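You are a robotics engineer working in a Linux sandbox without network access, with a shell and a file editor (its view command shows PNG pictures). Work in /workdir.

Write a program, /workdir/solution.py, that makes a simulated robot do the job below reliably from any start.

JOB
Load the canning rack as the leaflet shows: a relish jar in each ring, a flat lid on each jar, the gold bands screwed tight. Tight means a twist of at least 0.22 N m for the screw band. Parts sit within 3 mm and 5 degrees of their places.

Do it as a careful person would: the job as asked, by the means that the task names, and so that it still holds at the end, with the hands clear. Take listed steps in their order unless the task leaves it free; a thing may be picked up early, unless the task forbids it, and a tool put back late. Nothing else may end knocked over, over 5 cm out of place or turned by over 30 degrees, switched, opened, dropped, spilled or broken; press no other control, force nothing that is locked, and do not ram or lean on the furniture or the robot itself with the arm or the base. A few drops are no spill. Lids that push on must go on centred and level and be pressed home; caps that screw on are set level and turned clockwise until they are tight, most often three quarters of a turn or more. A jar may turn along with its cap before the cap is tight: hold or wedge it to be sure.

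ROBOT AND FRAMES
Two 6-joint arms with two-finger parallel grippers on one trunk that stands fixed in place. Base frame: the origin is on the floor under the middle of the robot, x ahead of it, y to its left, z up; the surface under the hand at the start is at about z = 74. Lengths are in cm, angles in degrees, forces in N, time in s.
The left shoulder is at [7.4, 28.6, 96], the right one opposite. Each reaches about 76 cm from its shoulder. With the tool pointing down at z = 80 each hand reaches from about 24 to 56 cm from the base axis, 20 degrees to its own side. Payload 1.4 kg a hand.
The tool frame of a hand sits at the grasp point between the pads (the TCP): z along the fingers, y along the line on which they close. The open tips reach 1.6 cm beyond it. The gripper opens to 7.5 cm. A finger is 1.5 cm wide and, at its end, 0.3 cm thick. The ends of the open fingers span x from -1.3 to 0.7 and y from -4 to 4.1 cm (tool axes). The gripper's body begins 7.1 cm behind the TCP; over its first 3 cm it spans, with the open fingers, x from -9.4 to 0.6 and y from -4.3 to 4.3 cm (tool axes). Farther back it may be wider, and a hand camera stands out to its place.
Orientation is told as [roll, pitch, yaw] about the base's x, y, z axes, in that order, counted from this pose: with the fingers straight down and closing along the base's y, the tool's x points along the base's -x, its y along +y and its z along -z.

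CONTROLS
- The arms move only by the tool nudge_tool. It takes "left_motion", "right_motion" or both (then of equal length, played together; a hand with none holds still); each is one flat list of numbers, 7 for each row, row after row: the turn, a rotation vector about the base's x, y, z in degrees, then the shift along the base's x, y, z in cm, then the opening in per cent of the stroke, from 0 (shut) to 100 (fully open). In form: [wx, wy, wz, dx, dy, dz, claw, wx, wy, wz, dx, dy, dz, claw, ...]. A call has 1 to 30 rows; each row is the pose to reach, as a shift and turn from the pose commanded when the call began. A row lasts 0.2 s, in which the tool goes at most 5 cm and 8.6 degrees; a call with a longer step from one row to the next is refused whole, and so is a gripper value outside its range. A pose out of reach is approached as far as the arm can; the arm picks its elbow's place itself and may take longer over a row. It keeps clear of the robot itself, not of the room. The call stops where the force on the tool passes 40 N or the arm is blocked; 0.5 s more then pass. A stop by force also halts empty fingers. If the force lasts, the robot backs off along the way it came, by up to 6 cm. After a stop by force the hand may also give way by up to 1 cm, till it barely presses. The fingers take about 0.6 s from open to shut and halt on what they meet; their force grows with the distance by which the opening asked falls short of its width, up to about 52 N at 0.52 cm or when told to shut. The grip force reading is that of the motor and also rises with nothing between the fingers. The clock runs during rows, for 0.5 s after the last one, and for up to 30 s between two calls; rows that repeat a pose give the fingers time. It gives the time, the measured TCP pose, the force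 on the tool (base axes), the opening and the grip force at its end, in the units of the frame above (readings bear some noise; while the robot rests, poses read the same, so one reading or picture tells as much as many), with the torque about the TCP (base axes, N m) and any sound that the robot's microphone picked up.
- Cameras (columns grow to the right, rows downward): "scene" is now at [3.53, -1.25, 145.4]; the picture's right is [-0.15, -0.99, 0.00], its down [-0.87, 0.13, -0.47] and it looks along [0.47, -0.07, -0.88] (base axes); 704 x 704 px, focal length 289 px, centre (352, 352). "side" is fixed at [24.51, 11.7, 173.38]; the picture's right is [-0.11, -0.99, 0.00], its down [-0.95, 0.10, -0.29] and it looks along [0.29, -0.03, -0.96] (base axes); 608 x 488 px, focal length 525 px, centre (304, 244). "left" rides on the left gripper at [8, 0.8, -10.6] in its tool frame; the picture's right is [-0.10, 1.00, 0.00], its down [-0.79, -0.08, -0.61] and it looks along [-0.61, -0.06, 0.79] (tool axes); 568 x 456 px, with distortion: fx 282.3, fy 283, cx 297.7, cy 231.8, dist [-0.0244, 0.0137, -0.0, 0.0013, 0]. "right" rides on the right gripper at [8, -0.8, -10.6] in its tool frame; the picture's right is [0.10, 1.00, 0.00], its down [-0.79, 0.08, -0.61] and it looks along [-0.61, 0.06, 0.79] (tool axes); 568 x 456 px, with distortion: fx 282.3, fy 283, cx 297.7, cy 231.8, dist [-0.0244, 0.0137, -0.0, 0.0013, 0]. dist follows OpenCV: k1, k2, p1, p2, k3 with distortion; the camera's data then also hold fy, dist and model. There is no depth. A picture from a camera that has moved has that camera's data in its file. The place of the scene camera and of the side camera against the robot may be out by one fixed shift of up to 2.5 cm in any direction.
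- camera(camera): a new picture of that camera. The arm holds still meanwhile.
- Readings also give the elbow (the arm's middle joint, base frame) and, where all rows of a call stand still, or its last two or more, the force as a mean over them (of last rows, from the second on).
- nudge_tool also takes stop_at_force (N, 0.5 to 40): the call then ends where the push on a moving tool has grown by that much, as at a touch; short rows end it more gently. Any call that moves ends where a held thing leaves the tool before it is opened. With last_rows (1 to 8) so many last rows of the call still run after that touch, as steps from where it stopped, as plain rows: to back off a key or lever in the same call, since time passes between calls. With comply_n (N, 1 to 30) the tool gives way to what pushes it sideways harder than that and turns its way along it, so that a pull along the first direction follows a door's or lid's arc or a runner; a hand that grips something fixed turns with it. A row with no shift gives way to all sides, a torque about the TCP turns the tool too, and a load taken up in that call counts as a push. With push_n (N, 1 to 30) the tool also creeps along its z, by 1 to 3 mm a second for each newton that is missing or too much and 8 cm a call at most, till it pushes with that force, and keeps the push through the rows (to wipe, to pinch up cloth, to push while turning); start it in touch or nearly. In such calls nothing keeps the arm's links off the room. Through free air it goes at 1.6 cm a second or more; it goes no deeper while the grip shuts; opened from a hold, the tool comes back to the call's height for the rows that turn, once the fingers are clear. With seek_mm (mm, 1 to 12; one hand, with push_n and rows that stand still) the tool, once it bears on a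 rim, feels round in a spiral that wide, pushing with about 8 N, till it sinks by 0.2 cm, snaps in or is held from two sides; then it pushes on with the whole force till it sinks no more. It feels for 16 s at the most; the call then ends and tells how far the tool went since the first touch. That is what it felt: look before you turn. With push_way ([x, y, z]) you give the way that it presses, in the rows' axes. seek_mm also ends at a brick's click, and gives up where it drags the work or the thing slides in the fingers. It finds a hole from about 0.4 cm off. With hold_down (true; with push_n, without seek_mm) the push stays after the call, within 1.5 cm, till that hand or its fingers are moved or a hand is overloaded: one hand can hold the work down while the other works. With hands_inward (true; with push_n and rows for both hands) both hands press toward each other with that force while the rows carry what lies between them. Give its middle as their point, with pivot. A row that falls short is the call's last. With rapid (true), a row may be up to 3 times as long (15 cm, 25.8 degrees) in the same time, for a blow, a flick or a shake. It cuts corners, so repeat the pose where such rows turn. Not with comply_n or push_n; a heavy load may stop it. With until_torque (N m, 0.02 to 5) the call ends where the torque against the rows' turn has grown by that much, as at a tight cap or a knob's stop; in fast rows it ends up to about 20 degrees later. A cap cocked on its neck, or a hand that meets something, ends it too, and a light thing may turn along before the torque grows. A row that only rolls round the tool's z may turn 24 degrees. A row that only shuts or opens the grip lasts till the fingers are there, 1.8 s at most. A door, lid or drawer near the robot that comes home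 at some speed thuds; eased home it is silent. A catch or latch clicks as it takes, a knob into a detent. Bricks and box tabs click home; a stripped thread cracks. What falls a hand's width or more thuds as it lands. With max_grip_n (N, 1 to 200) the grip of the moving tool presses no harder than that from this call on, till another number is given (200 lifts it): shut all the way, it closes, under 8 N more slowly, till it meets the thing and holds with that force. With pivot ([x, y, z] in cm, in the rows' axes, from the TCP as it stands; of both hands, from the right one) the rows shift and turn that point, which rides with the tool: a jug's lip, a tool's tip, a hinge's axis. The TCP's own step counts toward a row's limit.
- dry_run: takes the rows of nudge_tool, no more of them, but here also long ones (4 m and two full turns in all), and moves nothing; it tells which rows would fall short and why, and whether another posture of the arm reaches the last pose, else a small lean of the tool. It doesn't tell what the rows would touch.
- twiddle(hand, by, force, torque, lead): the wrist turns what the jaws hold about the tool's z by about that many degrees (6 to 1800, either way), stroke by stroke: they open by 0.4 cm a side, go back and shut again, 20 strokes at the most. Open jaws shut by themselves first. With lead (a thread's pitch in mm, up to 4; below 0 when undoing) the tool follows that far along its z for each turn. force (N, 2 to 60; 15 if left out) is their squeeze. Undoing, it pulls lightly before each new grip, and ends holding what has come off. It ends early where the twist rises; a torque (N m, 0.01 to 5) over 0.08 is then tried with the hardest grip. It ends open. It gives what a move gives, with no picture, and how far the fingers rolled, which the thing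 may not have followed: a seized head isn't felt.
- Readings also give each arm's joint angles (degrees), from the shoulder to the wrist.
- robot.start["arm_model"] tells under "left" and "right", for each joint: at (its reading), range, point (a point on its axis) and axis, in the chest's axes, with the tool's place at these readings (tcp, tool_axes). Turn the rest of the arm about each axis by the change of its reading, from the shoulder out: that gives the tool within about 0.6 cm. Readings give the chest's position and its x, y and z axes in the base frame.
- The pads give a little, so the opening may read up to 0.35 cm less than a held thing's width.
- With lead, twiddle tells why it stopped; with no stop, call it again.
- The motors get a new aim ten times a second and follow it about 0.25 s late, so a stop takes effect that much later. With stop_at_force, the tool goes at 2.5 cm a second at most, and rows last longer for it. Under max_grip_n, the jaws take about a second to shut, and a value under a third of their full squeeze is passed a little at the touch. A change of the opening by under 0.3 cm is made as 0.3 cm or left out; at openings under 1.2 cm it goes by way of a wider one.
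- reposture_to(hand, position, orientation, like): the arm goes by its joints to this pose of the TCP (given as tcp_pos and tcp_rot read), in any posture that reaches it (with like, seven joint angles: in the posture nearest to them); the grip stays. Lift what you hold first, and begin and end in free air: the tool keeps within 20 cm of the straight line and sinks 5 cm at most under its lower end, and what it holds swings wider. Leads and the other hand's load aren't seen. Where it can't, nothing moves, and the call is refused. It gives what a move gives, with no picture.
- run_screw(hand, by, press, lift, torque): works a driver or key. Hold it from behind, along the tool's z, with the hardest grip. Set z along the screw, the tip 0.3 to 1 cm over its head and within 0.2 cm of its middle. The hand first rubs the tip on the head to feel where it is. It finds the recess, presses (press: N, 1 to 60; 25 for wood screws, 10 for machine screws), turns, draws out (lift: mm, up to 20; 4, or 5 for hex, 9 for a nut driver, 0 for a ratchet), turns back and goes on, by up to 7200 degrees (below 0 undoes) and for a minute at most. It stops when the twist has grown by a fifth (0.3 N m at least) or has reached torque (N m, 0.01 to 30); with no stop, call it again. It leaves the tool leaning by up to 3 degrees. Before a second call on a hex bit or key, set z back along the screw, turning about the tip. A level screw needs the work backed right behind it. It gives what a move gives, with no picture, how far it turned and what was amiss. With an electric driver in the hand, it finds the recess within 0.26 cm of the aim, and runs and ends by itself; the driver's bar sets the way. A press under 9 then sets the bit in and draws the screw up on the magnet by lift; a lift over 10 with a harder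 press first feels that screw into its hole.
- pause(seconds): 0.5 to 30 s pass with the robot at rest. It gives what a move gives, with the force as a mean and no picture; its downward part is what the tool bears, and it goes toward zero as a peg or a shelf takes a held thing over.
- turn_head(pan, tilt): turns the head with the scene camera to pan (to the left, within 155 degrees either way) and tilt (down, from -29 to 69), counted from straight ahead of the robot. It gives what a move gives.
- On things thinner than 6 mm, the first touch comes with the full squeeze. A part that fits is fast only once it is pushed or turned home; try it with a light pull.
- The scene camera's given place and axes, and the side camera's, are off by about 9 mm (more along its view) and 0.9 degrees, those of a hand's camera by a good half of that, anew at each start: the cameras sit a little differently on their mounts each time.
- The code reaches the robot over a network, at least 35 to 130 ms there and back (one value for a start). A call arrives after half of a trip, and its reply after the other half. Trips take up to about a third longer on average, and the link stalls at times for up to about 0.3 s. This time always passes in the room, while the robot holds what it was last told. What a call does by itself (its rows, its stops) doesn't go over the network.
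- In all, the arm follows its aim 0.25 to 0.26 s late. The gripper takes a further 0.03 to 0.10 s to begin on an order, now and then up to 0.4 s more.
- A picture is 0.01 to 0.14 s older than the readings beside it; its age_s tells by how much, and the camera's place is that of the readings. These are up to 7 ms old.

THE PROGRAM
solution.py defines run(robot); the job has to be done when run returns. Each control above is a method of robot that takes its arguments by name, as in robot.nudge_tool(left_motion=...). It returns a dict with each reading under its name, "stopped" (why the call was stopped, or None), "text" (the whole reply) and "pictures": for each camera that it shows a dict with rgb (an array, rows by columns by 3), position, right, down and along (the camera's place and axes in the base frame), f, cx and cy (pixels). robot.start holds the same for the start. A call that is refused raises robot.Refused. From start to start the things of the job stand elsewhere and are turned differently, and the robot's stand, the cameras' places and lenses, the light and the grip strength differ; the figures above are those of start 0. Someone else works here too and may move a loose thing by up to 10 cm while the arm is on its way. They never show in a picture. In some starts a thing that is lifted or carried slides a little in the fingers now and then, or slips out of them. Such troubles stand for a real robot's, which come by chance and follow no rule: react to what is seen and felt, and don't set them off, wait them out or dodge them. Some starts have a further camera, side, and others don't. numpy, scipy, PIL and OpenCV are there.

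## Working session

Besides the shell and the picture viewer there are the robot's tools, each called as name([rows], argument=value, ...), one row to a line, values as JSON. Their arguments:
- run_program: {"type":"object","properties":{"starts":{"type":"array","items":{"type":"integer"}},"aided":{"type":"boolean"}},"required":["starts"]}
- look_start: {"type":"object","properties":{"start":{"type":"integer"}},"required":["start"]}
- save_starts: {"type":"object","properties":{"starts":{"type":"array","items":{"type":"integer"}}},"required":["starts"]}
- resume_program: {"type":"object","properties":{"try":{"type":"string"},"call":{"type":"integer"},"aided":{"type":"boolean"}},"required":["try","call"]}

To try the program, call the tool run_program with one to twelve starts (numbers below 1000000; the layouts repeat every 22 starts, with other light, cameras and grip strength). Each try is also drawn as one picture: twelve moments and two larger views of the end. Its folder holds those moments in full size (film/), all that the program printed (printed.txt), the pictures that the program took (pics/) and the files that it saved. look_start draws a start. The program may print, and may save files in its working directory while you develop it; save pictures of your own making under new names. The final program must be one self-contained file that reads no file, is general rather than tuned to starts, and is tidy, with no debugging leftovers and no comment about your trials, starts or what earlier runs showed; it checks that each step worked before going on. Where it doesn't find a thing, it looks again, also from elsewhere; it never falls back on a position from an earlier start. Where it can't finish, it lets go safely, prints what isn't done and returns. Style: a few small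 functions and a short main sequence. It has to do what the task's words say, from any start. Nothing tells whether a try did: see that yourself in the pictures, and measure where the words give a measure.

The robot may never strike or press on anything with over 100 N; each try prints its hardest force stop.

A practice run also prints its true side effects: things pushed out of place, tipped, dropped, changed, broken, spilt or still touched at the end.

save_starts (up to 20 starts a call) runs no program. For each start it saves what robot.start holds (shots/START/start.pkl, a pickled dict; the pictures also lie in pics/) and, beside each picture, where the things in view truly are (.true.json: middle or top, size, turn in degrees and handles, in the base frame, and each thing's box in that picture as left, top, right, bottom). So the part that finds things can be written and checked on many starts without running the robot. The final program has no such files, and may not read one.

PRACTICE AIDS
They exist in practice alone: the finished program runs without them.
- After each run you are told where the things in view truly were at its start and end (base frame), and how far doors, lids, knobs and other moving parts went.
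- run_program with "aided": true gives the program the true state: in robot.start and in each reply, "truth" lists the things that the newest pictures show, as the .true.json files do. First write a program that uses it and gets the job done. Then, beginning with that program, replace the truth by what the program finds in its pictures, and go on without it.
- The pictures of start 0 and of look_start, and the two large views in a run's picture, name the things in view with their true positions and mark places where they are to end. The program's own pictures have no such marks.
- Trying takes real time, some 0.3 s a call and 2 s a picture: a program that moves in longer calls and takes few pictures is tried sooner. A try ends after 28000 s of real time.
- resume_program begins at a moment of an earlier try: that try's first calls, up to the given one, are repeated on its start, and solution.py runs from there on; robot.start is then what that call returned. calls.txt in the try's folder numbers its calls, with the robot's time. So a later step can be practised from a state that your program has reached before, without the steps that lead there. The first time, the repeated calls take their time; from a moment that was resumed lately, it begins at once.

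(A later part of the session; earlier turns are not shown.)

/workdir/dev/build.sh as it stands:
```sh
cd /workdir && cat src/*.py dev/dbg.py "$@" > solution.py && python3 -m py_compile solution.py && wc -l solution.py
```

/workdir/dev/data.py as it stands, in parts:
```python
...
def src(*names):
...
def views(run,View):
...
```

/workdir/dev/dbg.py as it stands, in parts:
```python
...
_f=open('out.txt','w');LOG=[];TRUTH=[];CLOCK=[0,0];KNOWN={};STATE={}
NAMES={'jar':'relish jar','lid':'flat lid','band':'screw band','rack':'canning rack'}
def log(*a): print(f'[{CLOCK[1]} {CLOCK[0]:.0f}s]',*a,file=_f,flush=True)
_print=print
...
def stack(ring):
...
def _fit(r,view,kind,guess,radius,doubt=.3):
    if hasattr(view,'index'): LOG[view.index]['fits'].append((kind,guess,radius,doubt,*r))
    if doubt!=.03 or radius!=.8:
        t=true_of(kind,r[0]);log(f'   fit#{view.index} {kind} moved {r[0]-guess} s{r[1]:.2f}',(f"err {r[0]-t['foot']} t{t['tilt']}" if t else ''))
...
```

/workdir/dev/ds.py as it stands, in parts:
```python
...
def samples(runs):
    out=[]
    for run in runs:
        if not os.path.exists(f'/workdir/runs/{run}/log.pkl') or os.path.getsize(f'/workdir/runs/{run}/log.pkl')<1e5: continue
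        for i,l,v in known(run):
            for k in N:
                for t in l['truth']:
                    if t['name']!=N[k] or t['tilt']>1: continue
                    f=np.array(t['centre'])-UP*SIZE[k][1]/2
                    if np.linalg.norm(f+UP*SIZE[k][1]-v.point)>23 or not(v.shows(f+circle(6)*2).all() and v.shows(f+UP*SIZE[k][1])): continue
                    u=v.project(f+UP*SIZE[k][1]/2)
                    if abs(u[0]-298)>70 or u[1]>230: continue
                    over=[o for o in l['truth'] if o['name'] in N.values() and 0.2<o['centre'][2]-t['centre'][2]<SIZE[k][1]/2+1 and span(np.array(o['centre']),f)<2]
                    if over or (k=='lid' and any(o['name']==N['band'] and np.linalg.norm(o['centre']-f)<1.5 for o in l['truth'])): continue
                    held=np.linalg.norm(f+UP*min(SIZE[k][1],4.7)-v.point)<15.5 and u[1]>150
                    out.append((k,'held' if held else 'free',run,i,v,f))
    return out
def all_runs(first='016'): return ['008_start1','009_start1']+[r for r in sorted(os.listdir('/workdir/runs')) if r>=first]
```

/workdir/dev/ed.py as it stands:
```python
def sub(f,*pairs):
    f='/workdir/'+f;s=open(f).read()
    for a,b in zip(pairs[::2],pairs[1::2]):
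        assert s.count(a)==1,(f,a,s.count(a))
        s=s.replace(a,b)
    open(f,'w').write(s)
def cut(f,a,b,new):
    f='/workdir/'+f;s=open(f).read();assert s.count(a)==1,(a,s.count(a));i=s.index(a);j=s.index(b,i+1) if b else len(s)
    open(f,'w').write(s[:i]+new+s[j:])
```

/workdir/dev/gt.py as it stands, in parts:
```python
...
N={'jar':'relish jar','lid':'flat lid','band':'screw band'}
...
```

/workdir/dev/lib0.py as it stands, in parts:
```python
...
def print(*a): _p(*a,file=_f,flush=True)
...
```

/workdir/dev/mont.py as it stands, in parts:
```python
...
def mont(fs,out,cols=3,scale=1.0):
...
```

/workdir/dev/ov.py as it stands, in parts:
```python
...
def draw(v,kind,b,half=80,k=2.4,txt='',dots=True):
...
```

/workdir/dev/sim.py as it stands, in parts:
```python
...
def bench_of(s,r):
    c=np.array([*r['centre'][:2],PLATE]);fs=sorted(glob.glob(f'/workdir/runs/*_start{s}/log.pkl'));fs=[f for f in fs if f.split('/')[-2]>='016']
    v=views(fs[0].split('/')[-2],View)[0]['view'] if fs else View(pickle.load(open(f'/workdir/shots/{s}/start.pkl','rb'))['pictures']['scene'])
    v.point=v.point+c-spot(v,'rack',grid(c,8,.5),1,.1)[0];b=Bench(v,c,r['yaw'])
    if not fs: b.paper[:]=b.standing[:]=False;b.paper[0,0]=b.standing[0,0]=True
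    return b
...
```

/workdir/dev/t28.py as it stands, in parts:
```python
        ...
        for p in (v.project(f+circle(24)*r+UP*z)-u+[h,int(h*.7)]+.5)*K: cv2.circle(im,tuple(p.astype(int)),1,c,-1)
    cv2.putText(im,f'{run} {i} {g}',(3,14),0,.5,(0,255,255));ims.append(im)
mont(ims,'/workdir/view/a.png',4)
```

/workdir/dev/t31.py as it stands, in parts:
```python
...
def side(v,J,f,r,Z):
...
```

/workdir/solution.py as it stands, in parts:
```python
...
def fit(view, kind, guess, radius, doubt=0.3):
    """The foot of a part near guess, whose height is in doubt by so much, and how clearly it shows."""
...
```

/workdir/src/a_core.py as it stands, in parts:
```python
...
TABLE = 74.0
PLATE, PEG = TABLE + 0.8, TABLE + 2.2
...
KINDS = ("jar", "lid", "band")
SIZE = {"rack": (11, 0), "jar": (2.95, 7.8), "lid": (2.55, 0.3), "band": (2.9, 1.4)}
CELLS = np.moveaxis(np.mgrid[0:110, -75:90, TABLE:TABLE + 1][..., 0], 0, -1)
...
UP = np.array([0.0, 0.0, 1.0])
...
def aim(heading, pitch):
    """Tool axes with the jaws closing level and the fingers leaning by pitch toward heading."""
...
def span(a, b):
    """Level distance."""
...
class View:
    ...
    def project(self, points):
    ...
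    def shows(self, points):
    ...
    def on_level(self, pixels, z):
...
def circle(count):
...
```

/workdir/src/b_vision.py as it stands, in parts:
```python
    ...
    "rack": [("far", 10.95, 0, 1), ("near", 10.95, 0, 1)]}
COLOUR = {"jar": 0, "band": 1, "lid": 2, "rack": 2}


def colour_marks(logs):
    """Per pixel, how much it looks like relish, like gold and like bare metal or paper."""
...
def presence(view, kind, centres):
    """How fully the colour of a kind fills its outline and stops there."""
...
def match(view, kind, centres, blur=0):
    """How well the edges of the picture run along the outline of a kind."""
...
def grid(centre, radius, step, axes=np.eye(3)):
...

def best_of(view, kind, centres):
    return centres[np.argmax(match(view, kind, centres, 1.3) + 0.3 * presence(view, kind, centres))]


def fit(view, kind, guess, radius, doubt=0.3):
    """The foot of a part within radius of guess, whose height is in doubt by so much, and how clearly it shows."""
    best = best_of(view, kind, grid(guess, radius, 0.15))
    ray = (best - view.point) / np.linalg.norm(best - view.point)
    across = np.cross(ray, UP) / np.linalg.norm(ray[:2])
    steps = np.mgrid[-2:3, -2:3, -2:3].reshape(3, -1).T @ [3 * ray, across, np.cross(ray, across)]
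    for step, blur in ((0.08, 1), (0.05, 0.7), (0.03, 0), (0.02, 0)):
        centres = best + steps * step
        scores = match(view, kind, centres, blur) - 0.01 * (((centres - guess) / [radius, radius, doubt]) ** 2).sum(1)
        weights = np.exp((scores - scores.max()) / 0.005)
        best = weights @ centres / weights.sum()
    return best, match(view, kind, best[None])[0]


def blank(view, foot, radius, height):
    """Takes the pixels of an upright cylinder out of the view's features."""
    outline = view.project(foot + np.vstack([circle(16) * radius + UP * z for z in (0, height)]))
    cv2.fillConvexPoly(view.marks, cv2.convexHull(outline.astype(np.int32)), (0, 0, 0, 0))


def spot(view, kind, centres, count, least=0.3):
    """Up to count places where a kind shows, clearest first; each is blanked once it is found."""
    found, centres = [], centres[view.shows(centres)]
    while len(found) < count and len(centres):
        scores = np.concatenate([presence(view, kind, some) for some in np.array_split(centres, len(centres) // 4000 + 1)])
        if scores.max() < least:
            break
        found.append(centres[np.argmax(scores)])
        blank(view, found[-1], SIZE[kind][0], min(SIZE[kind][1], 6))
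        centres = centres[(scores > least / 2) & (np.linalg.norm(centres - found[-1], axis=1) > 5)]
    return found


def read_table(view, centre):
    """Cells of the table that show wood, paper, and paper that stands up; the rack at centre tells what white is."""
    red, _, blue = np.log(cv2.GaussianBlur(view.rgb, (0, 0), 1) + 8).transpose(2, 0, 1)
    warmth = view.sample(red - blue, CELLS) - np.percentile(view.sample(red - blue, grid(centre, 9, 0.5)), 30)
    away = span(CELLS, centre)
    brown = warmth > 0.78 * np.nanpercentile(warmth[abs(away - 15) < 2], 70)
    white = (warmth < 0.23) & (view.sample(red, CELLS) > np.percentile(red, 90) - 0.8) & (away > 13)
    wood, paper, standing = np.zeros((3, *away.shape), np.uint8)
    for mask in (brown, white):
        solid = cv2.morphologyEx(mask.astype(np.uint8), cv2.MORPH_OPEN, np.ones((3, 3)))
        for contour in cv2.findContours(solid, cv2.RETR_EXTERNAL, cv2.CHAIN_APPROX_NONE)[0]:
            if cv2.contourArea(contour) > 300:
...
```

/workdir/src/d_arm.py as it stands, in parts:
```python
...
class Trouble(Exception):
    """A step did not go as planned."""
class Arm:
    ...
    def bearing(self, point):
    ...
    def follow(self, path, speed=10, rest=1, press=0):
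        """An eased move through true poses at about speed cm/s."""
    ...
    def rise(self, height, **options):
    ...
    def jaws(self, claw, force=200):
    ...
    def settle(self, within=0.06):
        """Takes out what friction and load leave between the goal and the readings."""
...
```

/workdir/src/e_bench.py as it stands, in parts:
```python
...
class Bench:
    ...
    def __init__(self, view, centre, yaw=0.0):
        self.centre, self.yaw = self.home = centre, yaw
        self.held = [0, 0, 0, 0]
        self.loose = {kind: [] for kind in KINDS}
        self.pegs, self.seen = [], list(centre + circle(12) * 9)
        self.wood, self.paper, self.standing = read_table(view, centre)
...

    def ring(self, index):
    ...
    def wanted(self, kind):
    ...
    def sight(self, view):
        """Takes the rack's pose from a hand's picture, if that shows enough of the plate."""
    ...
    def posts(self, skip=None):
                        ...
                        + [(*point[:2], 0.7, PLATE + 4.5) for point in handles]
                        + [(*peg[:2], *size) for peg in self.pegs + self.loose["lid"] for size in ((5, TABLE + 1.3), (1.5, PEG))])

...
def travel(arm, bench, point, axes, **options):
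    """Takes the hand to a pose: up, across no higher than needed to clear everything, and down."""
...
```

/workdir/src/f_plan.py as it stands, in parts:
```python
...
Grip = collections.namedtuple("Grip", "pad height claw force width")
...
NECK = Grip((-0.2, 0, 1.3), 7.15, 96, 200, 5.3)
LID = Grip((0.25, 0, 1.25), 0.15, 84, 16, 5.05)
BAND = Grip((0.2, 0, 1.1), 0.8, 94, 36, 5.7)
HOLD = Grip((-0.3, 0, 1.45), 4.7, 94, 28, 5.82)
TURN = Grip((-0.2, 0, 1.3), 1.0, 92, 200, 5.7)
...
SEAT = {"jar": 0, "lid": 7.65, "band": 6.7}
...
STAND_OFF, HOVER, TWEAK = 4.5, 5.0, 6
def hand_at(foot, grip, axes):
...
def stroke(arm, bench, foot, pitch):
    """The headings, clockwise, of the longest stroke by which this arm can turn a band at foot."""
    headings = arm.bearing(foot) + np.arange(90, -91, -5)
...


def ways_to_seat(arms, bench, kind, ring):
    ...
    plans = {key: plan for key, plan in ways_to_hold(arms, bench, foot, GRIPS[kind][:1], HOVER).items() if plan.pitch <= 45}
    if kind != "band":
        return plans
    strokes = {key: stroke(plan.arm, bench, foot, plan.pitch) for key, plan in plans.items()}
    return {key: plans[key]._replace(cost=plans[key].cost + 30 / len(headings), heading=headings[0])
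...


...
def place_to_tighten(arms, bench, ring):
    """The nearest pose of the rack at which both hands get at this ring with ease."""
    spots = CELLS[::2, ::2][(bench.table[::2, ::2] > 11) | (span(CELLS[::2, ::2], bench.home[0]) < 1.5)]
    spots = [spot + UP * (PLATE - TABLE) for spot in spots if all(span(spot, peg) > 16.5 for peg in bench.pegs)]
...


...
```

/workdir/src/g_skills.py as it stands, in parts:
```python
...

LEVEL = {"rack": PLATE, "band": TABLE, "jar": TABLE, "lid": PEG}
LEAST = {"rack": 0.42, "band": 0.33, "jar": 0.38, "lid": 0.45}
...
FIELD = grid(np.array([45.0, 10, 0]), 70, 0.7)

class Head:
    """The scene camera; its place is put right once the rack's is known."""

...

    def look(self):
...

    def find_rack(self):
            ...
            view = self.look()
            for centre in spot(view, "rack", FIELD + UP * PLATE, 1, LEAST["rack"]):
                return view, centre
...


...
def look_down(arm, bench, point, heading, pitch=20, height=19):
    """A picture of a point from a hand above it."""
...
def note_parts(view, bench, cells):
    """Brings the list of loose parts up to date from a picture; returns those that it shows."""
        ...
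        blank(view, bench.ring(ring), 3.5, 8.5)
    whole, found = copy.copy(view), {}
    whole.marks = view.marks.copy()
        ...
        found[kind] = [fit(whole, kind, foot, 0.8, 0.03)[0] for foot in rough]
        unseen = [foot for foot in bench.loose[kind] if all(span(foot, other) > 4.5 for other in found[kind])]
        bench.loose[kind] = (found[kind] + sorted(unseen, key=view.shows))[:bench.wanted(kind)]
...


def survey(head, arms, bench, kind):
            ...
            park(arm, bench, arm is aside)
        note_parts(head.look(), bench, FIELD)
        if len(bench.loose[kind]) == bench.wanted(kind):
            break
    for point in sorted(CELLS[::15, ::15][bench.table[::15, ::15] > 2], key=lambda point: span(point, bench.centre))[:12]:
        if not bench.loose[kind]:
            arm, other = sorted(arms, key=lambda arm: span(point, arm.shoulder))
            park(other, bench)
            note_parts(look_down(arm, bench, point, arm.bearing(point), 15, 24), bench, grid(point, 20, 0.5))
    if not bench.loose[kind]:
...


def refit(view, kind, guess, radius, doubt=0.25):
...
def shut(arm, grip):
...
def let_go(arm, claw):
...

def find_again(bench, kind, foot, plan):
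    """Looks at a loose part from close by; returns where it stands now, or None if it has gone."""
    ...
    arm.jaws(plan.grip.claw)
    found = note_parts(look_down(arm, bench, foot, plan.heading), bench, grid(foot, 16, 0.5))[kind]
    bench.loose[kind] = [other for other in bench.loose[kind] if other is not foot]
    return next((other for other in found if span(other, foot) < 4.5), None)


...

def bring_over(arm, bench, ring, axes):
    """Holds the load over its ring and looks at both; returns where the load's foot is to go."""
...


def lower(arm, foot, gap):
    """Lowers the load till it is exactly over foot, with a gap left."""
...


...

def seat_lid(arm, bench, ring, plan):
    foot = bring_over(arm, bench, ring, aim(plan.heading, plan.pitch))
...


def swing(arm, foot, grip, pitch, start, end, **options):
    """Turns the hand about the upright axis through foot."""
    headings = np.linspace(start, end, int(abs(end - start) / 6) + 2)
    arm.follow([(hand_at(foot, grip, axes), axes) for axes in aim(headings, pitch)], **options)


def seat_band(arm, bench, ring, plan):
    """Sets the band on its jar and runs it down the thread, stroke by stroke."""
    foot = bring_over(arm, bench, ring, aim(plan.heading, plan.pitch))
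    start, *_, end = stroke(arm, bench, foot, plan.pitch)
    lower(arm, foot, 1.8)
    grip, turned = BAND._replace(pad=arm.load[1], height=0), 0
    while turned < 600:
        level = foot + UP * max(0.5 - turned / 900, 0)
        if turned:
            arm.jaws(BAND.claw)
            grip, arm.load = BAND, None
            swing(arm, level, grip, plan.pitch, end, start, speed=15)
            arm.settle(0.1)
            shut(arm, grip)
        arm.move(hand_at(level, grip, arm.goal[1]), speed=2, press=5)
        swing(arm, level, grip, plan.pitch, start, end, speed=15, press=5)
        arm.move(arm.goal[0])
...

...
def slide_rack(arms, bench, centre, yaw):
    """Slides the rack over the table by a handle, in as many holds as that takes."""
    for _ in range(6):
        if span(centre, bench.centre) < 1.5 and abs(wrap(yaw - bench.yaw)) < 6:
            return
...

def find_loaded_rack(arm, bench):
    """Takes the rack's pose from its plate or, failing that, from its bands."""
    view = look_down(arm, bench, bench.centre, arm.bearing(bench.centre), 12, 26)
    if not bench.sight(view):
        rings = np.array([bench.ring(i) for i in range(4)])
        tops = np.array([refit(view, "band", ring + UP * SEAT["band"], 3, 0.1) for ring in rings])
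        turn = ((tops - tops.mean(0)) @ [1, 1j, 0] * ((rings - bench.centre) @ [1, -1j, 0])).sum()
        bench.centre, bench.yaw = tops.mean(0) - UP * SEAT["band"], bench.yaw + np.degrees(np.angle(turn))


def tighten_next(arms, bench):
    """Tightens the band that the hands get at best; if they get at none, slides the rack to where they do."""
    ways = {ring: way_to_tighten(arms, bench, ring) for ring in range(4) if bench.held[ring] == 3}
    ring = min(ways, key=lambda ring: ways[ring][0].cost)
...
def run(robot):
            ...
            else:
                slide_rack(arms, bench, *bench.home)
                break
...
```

```bash
cd /workdir/dev && cat > t32.py <<'E'
from ds import *
import time
globals().update(src())
def rep(tag,v,T,C,c):
    P=np.array([t['centre'] for t in T if t['name']=='flat lid' and t['centre'][2]<77]).reshape(-1,3);t0=time.time()
    C=C[v.shows(C)&(span(C,c)>12)];o=''
    for t in T:
        if t['name'] in(N['jar'],N['band']): C=C[span(C,np.array(t['centre']))>5]
    m=np.concatenate([match(v,'lid',x,1.2) for x in np.array_split(C,len(C)//3000+1)]);p=np.concatenate([presence(v,'lid',x) for x in np.array_split(C,len(C)//3000+1)])
    sc=m+.3*p;t1=time.time()-t0
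    for n in range(len(P)+2):
        if not len(C): break
        j=sc.argmax();f,s=fit(v,'lid',C[j],.5,.3);ok=len(P) and span(P,C[j]).min()<4
        o+=f" {'' if ok else 'x'}{m[j]*100:.0f}/{p[j]*100:.0f}>{s*100:.0f}";keep=span(C,C[j])>5;C,m,p,sc=C[keep],m[keep],p[keep],sc[keep]
    print(tag,len(P),o,round(t1,1))
for run in all_runs():
    if run<'016' or not os.path.exists(f'/workdir/runs/{run}/log.pkl') or run[:3] in('017','018'): continue
    L=views(run,View);r=[t for t in L[0]['truth'] if t['name']=='canning rack'];n=0
    if not r: continue
    c=np.array([*r[0]['centre'][:2],PLATE])
    for i,l in enumerate(L):
        v=l['view'];P=[t['centre'] for t in l['truth'] if t['name']=='flat lid' and t['centre'][2]<77]
        if i==0: rep(f'{run} {i} head',v,l['truth'],grid(np.array([30,0,PEG]),30,.3),c)
        elif P and v.rgb.shape[0]==456 and l.get('tag')=='find_again' and min(np.linalg.norm(P-v.point,axis=1))<26: rep(f'{run} {i}',v,l['truth'],grid(np.r_[np.mean(P,0)[:2],PEG],16,.3),c)
E
python3 t32.py 2>&1 | grep -v Warn
```

```text
016_start0 0 head 4  57/99>66 55/98>63 58/82>65 57/73>64 x30/0>34 x25/0>33 1.2
016_start12 0 head 4  58/98>66 56/91>66 57/78>62 56/71>68 x28/8>34 x30/0>39 1.3
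016_start20 0 head 4  60/99>67 59/100>69 60/96>69 61/91>66 x39/-0>43 x32/-8>38 1.1
016_start3 0 head 4  58/77>67 54/90>68 52/69>65 50/55>62 x36/8>47 x34/2>42 1.2
016_start4 0 head 4  57/87>60 55/90>59 52/94>56 52/75>54 x26/-0>32 x25/0>29 1.0
016_start7 0 head 4  56/90>69 56/83>68 56/81>67 62/42>70 x36/-3>44 x35/-5>44 1.6
020_start0 0 head 4  58/97>66 58/95>67 57/89>67 56/90>63 x29/0>32 x25/0>29 1.5
020_start0 13 4  x16/0>21 x8/0>12 x5/0>9 0.0
020_start0 32 4  x14/0>20 x11/0>15 x7/0>12 x6/0>11 x4/0>8 x3/0>7 0.1
020_start0 35 4  61/61>87 54/79>84 28/21>32 x21/-0>26 x12/0>16 x17/-19>20 0.2
020_start0 38 4  54/83>84 29/44>59 x21/0>26 x15/0>20 x14/0>17 x14/0>20 0.2
020_start0 41 4  61/99>80 58/73>81 x49/55>59 x29/0>35 x24/0>29 x23/0>29 0.3
020_start1 0 head 4  61/95>68 62/88>69 62/89>65 60/81>64 x23/31>30 x24/0>29 0.9
020_start1 25 4  71/100>97 69/97>102 57/87>91 x30/-14>33 x23/-2>27 x16/0>18 0.2
020_start1 29 3  65/100>83 63/98>86 61/100>79 x31/-5>33 x21/0>24 0.2
020_start1 33 2  71/100>104 55/65>81 x26/0>29 x25/0>29 0.2
020_start1 37 1  75/100>104 x29/0>35 x28/0>32 0.3
```

```bash
cd /workdir/dev && python3 - <<'E'
from ed import *
cut('src/b_vision.py','def best_of(','def fit(','''def likeness(view, kind, centres):
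    """A forgiving score for a kind standing at each centre."""
    return np.concatenate([match(view, kind, some, 1.3) + 0.5 * presence(view, kind, some)
                           for some in np.array_split(centres, len(centres) // 4000 + 1)])


''')
sub('src/b_vision.py','''    best = best_of(view, kind, grid(guess, radius, 0.15))
''','''    centres = grid(guess, radius, 0.15)
    best = centres[np.argmax(likeness(view, kind, centres))]
''')
E
cat > t33.py <<'E'
from ds import *
import time
globals().update(src())
R={}
def rep(tag,v,T,C0,c,key):
    C0=C0[v.shows(C0+UP*75)&(span(C0,c)>12)]
    for k in('jar','band'):
        P=np.array([t['centre'] for t in T if t['name']==N[k] and abs(t['centre'][2]-SIZE[k][1]/2-74)<.3]).reshape(-1,3);C=C0+UP*74
        if not len(C): continue
        sc=likeness(v,k,C)
        for p in P:
            near=span(C,p)<3.5
            if near.any() and np.linalg.norm(p-v.point)<(999 if key=='head' else 33) and v.shows(p*[1,1,0]+UP*74+circle(6)*3).all(): R.setdefault((key,k,'true'),[]).append((sc[near].max(),tag))
        far=np.ones(len(C),bool)
        for t in T:
            if t['name']==N[k] or t['name']==N['jar']: far&=span(C,np.array(t['centre']))>7
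        if far.any(): R.setdefault((key,k,'false'),[]).append((sc[far].max(),tag+str(C[far][sc[far].argmax()][:2].round())))
for run in all_runs():
    if run<'016' or not os.path.exists(f'/workdir/runs/{run}/log.pkl') or run[:3] in('017',): continue
    L=views(run,View);r=[t for t in L[0]['truth'] if t['name']=='canning rack'];n=0
    if not r: continue
    c=np.array([*r[0]['centre'][:2],PLATE])
    for i,l in enumerate(L[:42]):
        v=l['view']
        if i==0:
            rep(f'{run[1:]}',v,l['truth'],grid(np.array([40,10,0]),36,.4),c,'head')
            C=FIELD+UP*PLATE;C=C[v.shows(C)];sc=likeness(v,'rack',C);R.setdefault(('head','rack','true'),[]).append((sc[span(C,c)<5].max(),run));R.setdefault(('head','rack','false'),[]).append((sc[span(C,c)>10].max(),run))
        elif l.get('tag')=='find_again': rep(f'{run[1:]} {i}',v,l['truth'],grid(v.on_level([298,140],74)[0]*[1,1,0],16,.4),c,'hand')
for k in sorted(R): print(k,len(R[k]),[(round(float(a),2),b) for a,b in sorted(R[k],reverse=k[2]=='false')[:5]],round(float(np.median([a for a,b in R[k]])),2))
E
python3 t33.py 2>&1 | grep -v Warn
```

```text
('hand', 'band', 'false') 49 [(0.59, '20_start1 37[ 25. -11.]'), (0.53, '20_start1 25[ 32. -21.]'), (0.53, '20_start1 29[ 32. -20.]'), (0.53, '20_start1 33[ 33. -13.]'), (0.49, '20_start0 38[29. -5.]')] 0.27
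('hand', 'band', 'true') 4 [(0.08, '20_start0 41'), (0.56, '20_start1 37'), (0.96, '20_start1 33'), (1.04, '20_start0 35')] 0.76
('hand', 'jar', 'false') 49 [(0.34, '20_start1 37[24. -7.]'), (0.32, '18_start13 29[69. 33.]'), (0.31, '18_start0 15[73. 25.]'), (0.31, '18_start13 13[69. 33.]'), (0.3, '18_start13 39[69. 33.]')] 0.22
('hand', 'jar', 'true') 52 [(0.27, '18_start1 16'), (0.34, '18_start13 14'), (0.47, '18_start1 13'), (0.48, '20_start1 13'), (0.5, '20_start0 17')] 0.67
('head', 'band', 'false') 11 [(0.57, '16_start7[26. 10.]'), (0.57, '18_start13[25. -9.]'), (0.55, '20_start1[ 31. -19.]'), (0.55, '18_start1[ 33. -10.]'), (0.55, '16_start12[26. -4.]')] 0.53
('head', 'band', 'true') 35 [(-0.03, '20_start0'), (-0.02, '18_start0'), (0.01, '16_start0'), (0.1, '16_start12'), (0.68, '16_start3')] 0.83
('head', 'jar', 'false') 11 [(0.57, '16_start3[36. 10.]'), (0.56, '20_start1[39. -8.]'), (0.55, '18_start1[39. -8.]'), (0.54, '16_start12[ 36. -16.]'), (0.54, '16_start20[ 38. -15.]')] 0.53
('head', 'jar', 'true') 37 [(0.04, '16_start7'), (0.17, '16_start3'), (0.33, '20_start1'), (0.34, '18_start1'), (0.47, '16_start12')] 0.62
('head', 'rack', 'false') 11 [(0.38, '016_start20'), (0.33, '018_start13'), (0.33, '018_start0'), (0.33, '016_start7'), (0.32, '020_start0')] 0.31
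('head', 'rack', 'true') 11 [(0.8, '016_start3'), (0.99, '016_start20'), (1.03, '016_start4'), (1.05, '018_start0'), (1.05, '020_start0')] 1.05
```

```bash
cd /workdir/dev && python3 - <<'E'
from ed import *
cut('src/b_vision.py','def likeness(','def fit(','''def likeness(view, kind, centres):
    """A forgiving score for a kind standing at each centre."""
    return match(view, kind, centres, 1.3) + 0.5 * presence(view, kind, centres)


''')
cut('src/b_vision.py','def blank(','def read_table','''def blank(view, foot, radius, height):
    """Takes the pixels of an upright cylinder out of the view's marks."""
    outline = view.project(foot + np.vstack([circle(16) * radius + UP * z for z in (0, height)]))
    for marks in (view.marks, view.edges):
        cv2.fillConvexPoly(marks, cv2.convexHull(outline.astype(np.int32)), (0, 0, 0))


def spot(view, kind, centres, count):
    """Up to count places where a kind shows, clearest first; each is blanked once it is found."""
    found, centres, judge = [], centres[view.shows(centres)], likeness if kind == "lid" else presence
    while len(found) < count and len(centres):
        scores = np.concatenate([judge(view, kind, some) for some in np.array_split(centres, len(centres) // 4000 + 1)])
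        if scores.max() < LEAST[kind]:
            break
        best = centres[np.argmax(scores)]
        found.append(best if kind == "rack" else fit(view, kind, best, 0.8, 0.03)[0])
        blank(view, best, SIZE[kind][0], min(SIZE[kind][1], 6))
        centres = centres[(scores > LEAST[kind] / 2) & (span(centres, best) > 4.5)]
    return found


''')
sub('src/b_vision.py','COLOUR = {"jar": 0, "band": 1, "lid": 2, "rack": 2}\n','''COLOUR = {"jar": 0, "band": 1, "lid": 2, "rack": 2}
LEAST = {"jar": 0.38, "band": 0.33, "lid": 0.55, "rack": 0.42}
SHARP = {"jar": 0.25, "band": 0.35, "lid": 0.35}
''')
sub('src/e_bench.py','''+ [(*peg[:2], *size) for peg in self.pegs + self.loose["lid"] for size in ((5, TABLE + 1.3), (1.5, PEG))])''',
'''+ [(*peg[:2], *size) for peg in self.pegs + self.loose["lid"] if peg[2] > PEG - 1
                           for size in ((5, TABLE + 1.3), (1.5, PEG))])''',
'''        self.centre, self.yaw = self.home = centre, yaw
''','''        self.centre, self.yaw, self.home = centre, yaw, None
''','''        self.pegs, self.seen = [], list(centre + circle(12) * 9)''','''        self.pegs, self.ghosts, self.seen = [], [], list(centre + circle(12) * 9)''')
sub('src/f_plan.py','''    if kind != "band":
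        return plans
''','''    if kind == "jar":
        return plans
''','''"""The headings, clockwise, of the longest stroke by which this arm can turn a band at foot."""''','''"""The headings, clockwise, of the longest stroke by which this arm can turn about the top of a jar."""''',
'''(span(CELLS[::2, ::2], bench.home[0]) < 1.5)]''','''(span(CELLS[::2, ::2], bench.centre) < 1.5)]''',
'LID = Grip((0.25, 0, 1.25), 0.15, 84, 16, 5.05)\n','LID = Grip((0.25, 0, 1.25), 0.15, 84, 16, 5.05)\nRIM = Grip((0.1, 0, 1.0), 0.1, 88, 16, 5.05)\n')
cut('src/g_skills.py','LEVEL = {','class Head','''FIELD = grid(np.array([45.0, 10, 0]), 70, 0.45)


''')
sub('src/g_skills.py','spot(view, "rack", FIELD + UP * PLATE, 1, LEAST["rack"])','spot(view, "rack", FIELD[::3] + UP * PLATE, 1)',
'grid(point, 20, 0.5)','grid(point, 20, 0.3)','grid(foot, 16, 0.5)','grid(foot, 16, 0.3)',
'''        note_parts(head.look(), bench, FIELD)
''','''        note_parts(head.look(), bench, FIELD[np.all([span(FIELD, ghost) > 3 for ghost in bench.ghosts + [FIELD[0]]], axis=0)])
''','''    if not bench.loose[kind]:
        raise Trouble(f"no loose''','''    if not bench.loose[kind]:
        bench.ghosts = []
        raise Trouble(f"no loose''')
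cut('src/g_skills.py','    whole, found = copy.copy','        unseen =','''    found = {}
    for kind, levels in (("band", [TABLE]), ("jar", [TABLE]), ("lid", [PEG, TABLE])):
        found[kind] = spot(view, kind, np.vstack([cells + UP * level for level in levels]), bench.wanted(kind))
''')
sub('src/g_skills.py','''    return next((other for other in found if span(other, foot) < 4.5), None)
''','''    for other in found:
        if span(other, foot) < 4.5:
            return other
    bench.ghosts.append(foot)
''')
cut('src/g_skills.py','def bring_over','def lower','''def find_load(arm, view):
    """Notes where the load sits in the hand, for it may have slid between the fingers."""
    kind, held, plan = arm.load
    point, axes = view.tool
    guess = point + axes @ held
    places = grid(guess, 2.5, 0.12, axes.T[[0, 2, 1]])
    guess = places[np.argmax(likeness(view, kind, places) - 0.03 * np.linalg.norm(places - guess, axis=1))]
    arm.load = kind, (refit(view, kind, guess, 0.5, 0.5) - point) @ axes, plan


def bring_over(arm, bench, ring, axes):
    """Holds the load over its ring and looks at both; returns where the load's foot is to go."""
    kind, held, _ = arm.load
    travel(arm, bench, bench.ring(ring) + UP * (SEAT[kind] + HOVER) - axes @ held, axes, rest=2)
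    arm.settle(0.15)
    view, before = arm.look(), bench.ring(ring)
    find_load(arm, view)
    if not bench.sight(view) and kind == "jar" or span(bench.ring(ring), before) > 2.5:
        raise Trouble("the rack is not where it should be")
    foot = bench.ring(ring)
    if kind != "jar":
        under = KINDS[KINDS.index(kind) - 1]
        foot[:2] = refit(view, under, foot + UP * SEAT[under], 1.5, 0.1)[:2]
    return foot + UP * SEAT[kind]


''')
cut('src/g_skills.py','def seat_lid','def seat_band','''def swing(arm, foot, grip, pitch, start, end, **options):
    """Turns the hand about the upright axis through foot."""
    headings = np.linspace(start, end, int(abs(end - start) / 6) + 2)
    arm.follow([(hand_at(foot, grip, axes), axes) for axes in aim(headings, pitch)], **options)


def seat_lid(arm, bench, ring, plan):
    """Lays the lid on its jar, then centres it by pinching it and the jar's neck together from another side."""
    foot = bring_over(arm, bench, ring, aim(plan.heading, plan.pitch))
    lower(arm, foot, 1.2)
    arm.rise(-0.95, speed=2, rest=2)
    arm.jaws(RIM.claw)
    arm.load = None
    end = max(stroke(arm, bench, foot, plan.pitch)[-1], plan.heading - 90)
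    swing(arm, foot, RIM, plan.pitch, plan.heading, end, rest=2)
    arm.settle(0.1)
    shut(arm, RIM)
    let_go(arm, RIM.claw)
    refit(arm.look(), "lid", foot, 0.7)


''')
cut('src/g_skills.py','def find_loaded_rack','def tighten_next','''def find_loaded_rack(arm, bench):
    """Takes the rack's pose from its plate or, failing that, from the tops of its jars; returns the view."""
    view = look_down(arm, bench, bench.centre, arm.bearing(bench.centre), 12, 26)
    if not bench.sight(view):
        rings = np.array([bench.ring(i) for i in range(4)])
        kinds = [KINDS[min(stage, 3) - 1] for stage in bench.held]
        tops = np.array([refit(view, kind, ring + UP * SEAT[kind], 3, 0.1) for kind, ring in zip(kinds, rings)])
        turn = ((tops - tops.mean(0)) @ [1, 1j, 0] * ((rings - bench.centre) @ [1, -1j, 0])).sum()
        bench.centre, bench.yaw = np.r_[tops.mean(0)[:2], PLATE], bench.yaw + np.degrees(np.angle(turn))
    return view


''')
sub('src/g_skills.py','''    for _ in range(6):
        if span(centre''','''    bench.home = bench.home or (bench.centre, bench.yaw)
    for _ in range(6):
        if span(centre''','''                slide_rack(arms, bench, *bench.home)''','''                slide_rack(arms, bench, *bench.home or (bench.centre, bench.yaw))''')
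sub('dev/dbg.py',"f'[{CLOCK[1]} {CLOCK[0]:.0f}s]'","f'{CLOCK[1]}'","if doubt!=.03 or radius!=.8:","if (doubt!=.03 or radius!=.8):")
sub('dev/sim.py',"spot(v,'rack',grid(c,8,.5),1,.1)[0]","(lambda C:C[presence(v,'rack',C).argmax()])(grid(c,8,.5))")
E
cat > t34.py <<'E'
from ds import *
globals().update(src())
L=views('020_start0',View)
class A: pass
for i in(29,30,31,37,40,43):
    l=L[i];a=A();a.load=(*l['load'],None);v=l['view'];k=a.load[0]
    try: find_load(a,v)
    except Trouble as e: print(e)
    f=v.tool[0]+v.tool[1]@a.load[1];t=min([np.array(t['centre'])-UP*SIZE[k][1]/2 for t in l['truth'] if t['name']==N[k]],key=lambda p:np.linalg.norm(p-f))
    print(i,k,l['load'][1],a.load[1],f-t-[.16,-.92,.09],match(v,k,f[None]))
E
python3 t34.py 2>&1 | grep -v Warn; sh build.sh
```

```text
29 jar [ 1.79 -0.    4.96] [ 2.48 -0.03  5.38] [-0.    0.22  0.92] [0.4]
30 jar [2.66 0.03 4.9 ] [ 2.52 -0.05  5.56] [0.13 0.28 0.82] [0.34]
31 jar [2.82 0.1  4.82] [3.27 0.14 4.96] [-0.46  0.69  1.01] [0.32]
37 lid [0.36 0.   1.36] [-0.06  0.18  1.7 ] [ 0.61  0.58 -0.17] [0.68]
40 lid [0.36 0.   1.36] [0.4  0.03 1.18] [0.05 0.25 0.  ] [0.71]
43 lid [ 0.36 -0.    1.36] [0.39 0.02 1.24] [-0.05  0.32 -0.03] [0.68]
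1343 solution.py
```

```bash
cd /workdir/dev && cat > t35.py <<'E'
from ds import *
import ov
globals().update(src())
L=views('020_start0',View);ims=[]
for i in(29,37):
    l=L[i];v=l['view'];k,held=l['load'];p,ax=v.tool;g=p+ax@held
    t=min([np.array(t['centre'])-UP*SIZE[k][1]/2 for t in l['truth'] if t['name']==N[k]],key=lambda q:np.linalg.norm(q-g))+[.16,-.92,.09]
    print((t-p)@ax,held,match(v,k,t[None]),fit(v,k,t,.3,.3))
    X,Z=np.mgrid[-2.5:2.5:.05,-2.5:2.5:.05];C=g+np.stack([X,0*X,Z],-1).reshape(-1,3)@ax.T
    for m in(match(v,k,C,1.3),presence(v,k,C)):
        m=m.reshape(X.shape).T;print(m.max());im=cv2.resize(cv2.applyColorMap((np.clip(m/m.max(),0,1)*255).astype(np.uint8),cv2.COLORMAP_TURBO),None,fx=3.8,fy=3.8);u=((t-g)@ax+2.5)/.05*3.8;cv2.circle(im,(int(u[0]),int(u[2])),4,(255,255,255));ims.append(im)
    ims.append(ov.draw(v,k,t,half=125,k=1.52))
mont(ims,'/workdir/view/a.png',3)
E
python3 t35.py 2>&1 | grep -v Warn
```

```text
[ 2.76 -0.21  6.26] [ 1.79 -0.    4.96] [0.16] (array([51.2 , -0.59, 78.2 ]), np.float64(0.4898458649582488))
0.36551330126216575
0.68434924
[ 0.39 -0.07  1.01] [0.36 0.   1.36] [0.55] (array([64.79, -1.26, 87.77]), np.float64(0.6741463788883761))
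0.5045628387565264
0.37106562
```

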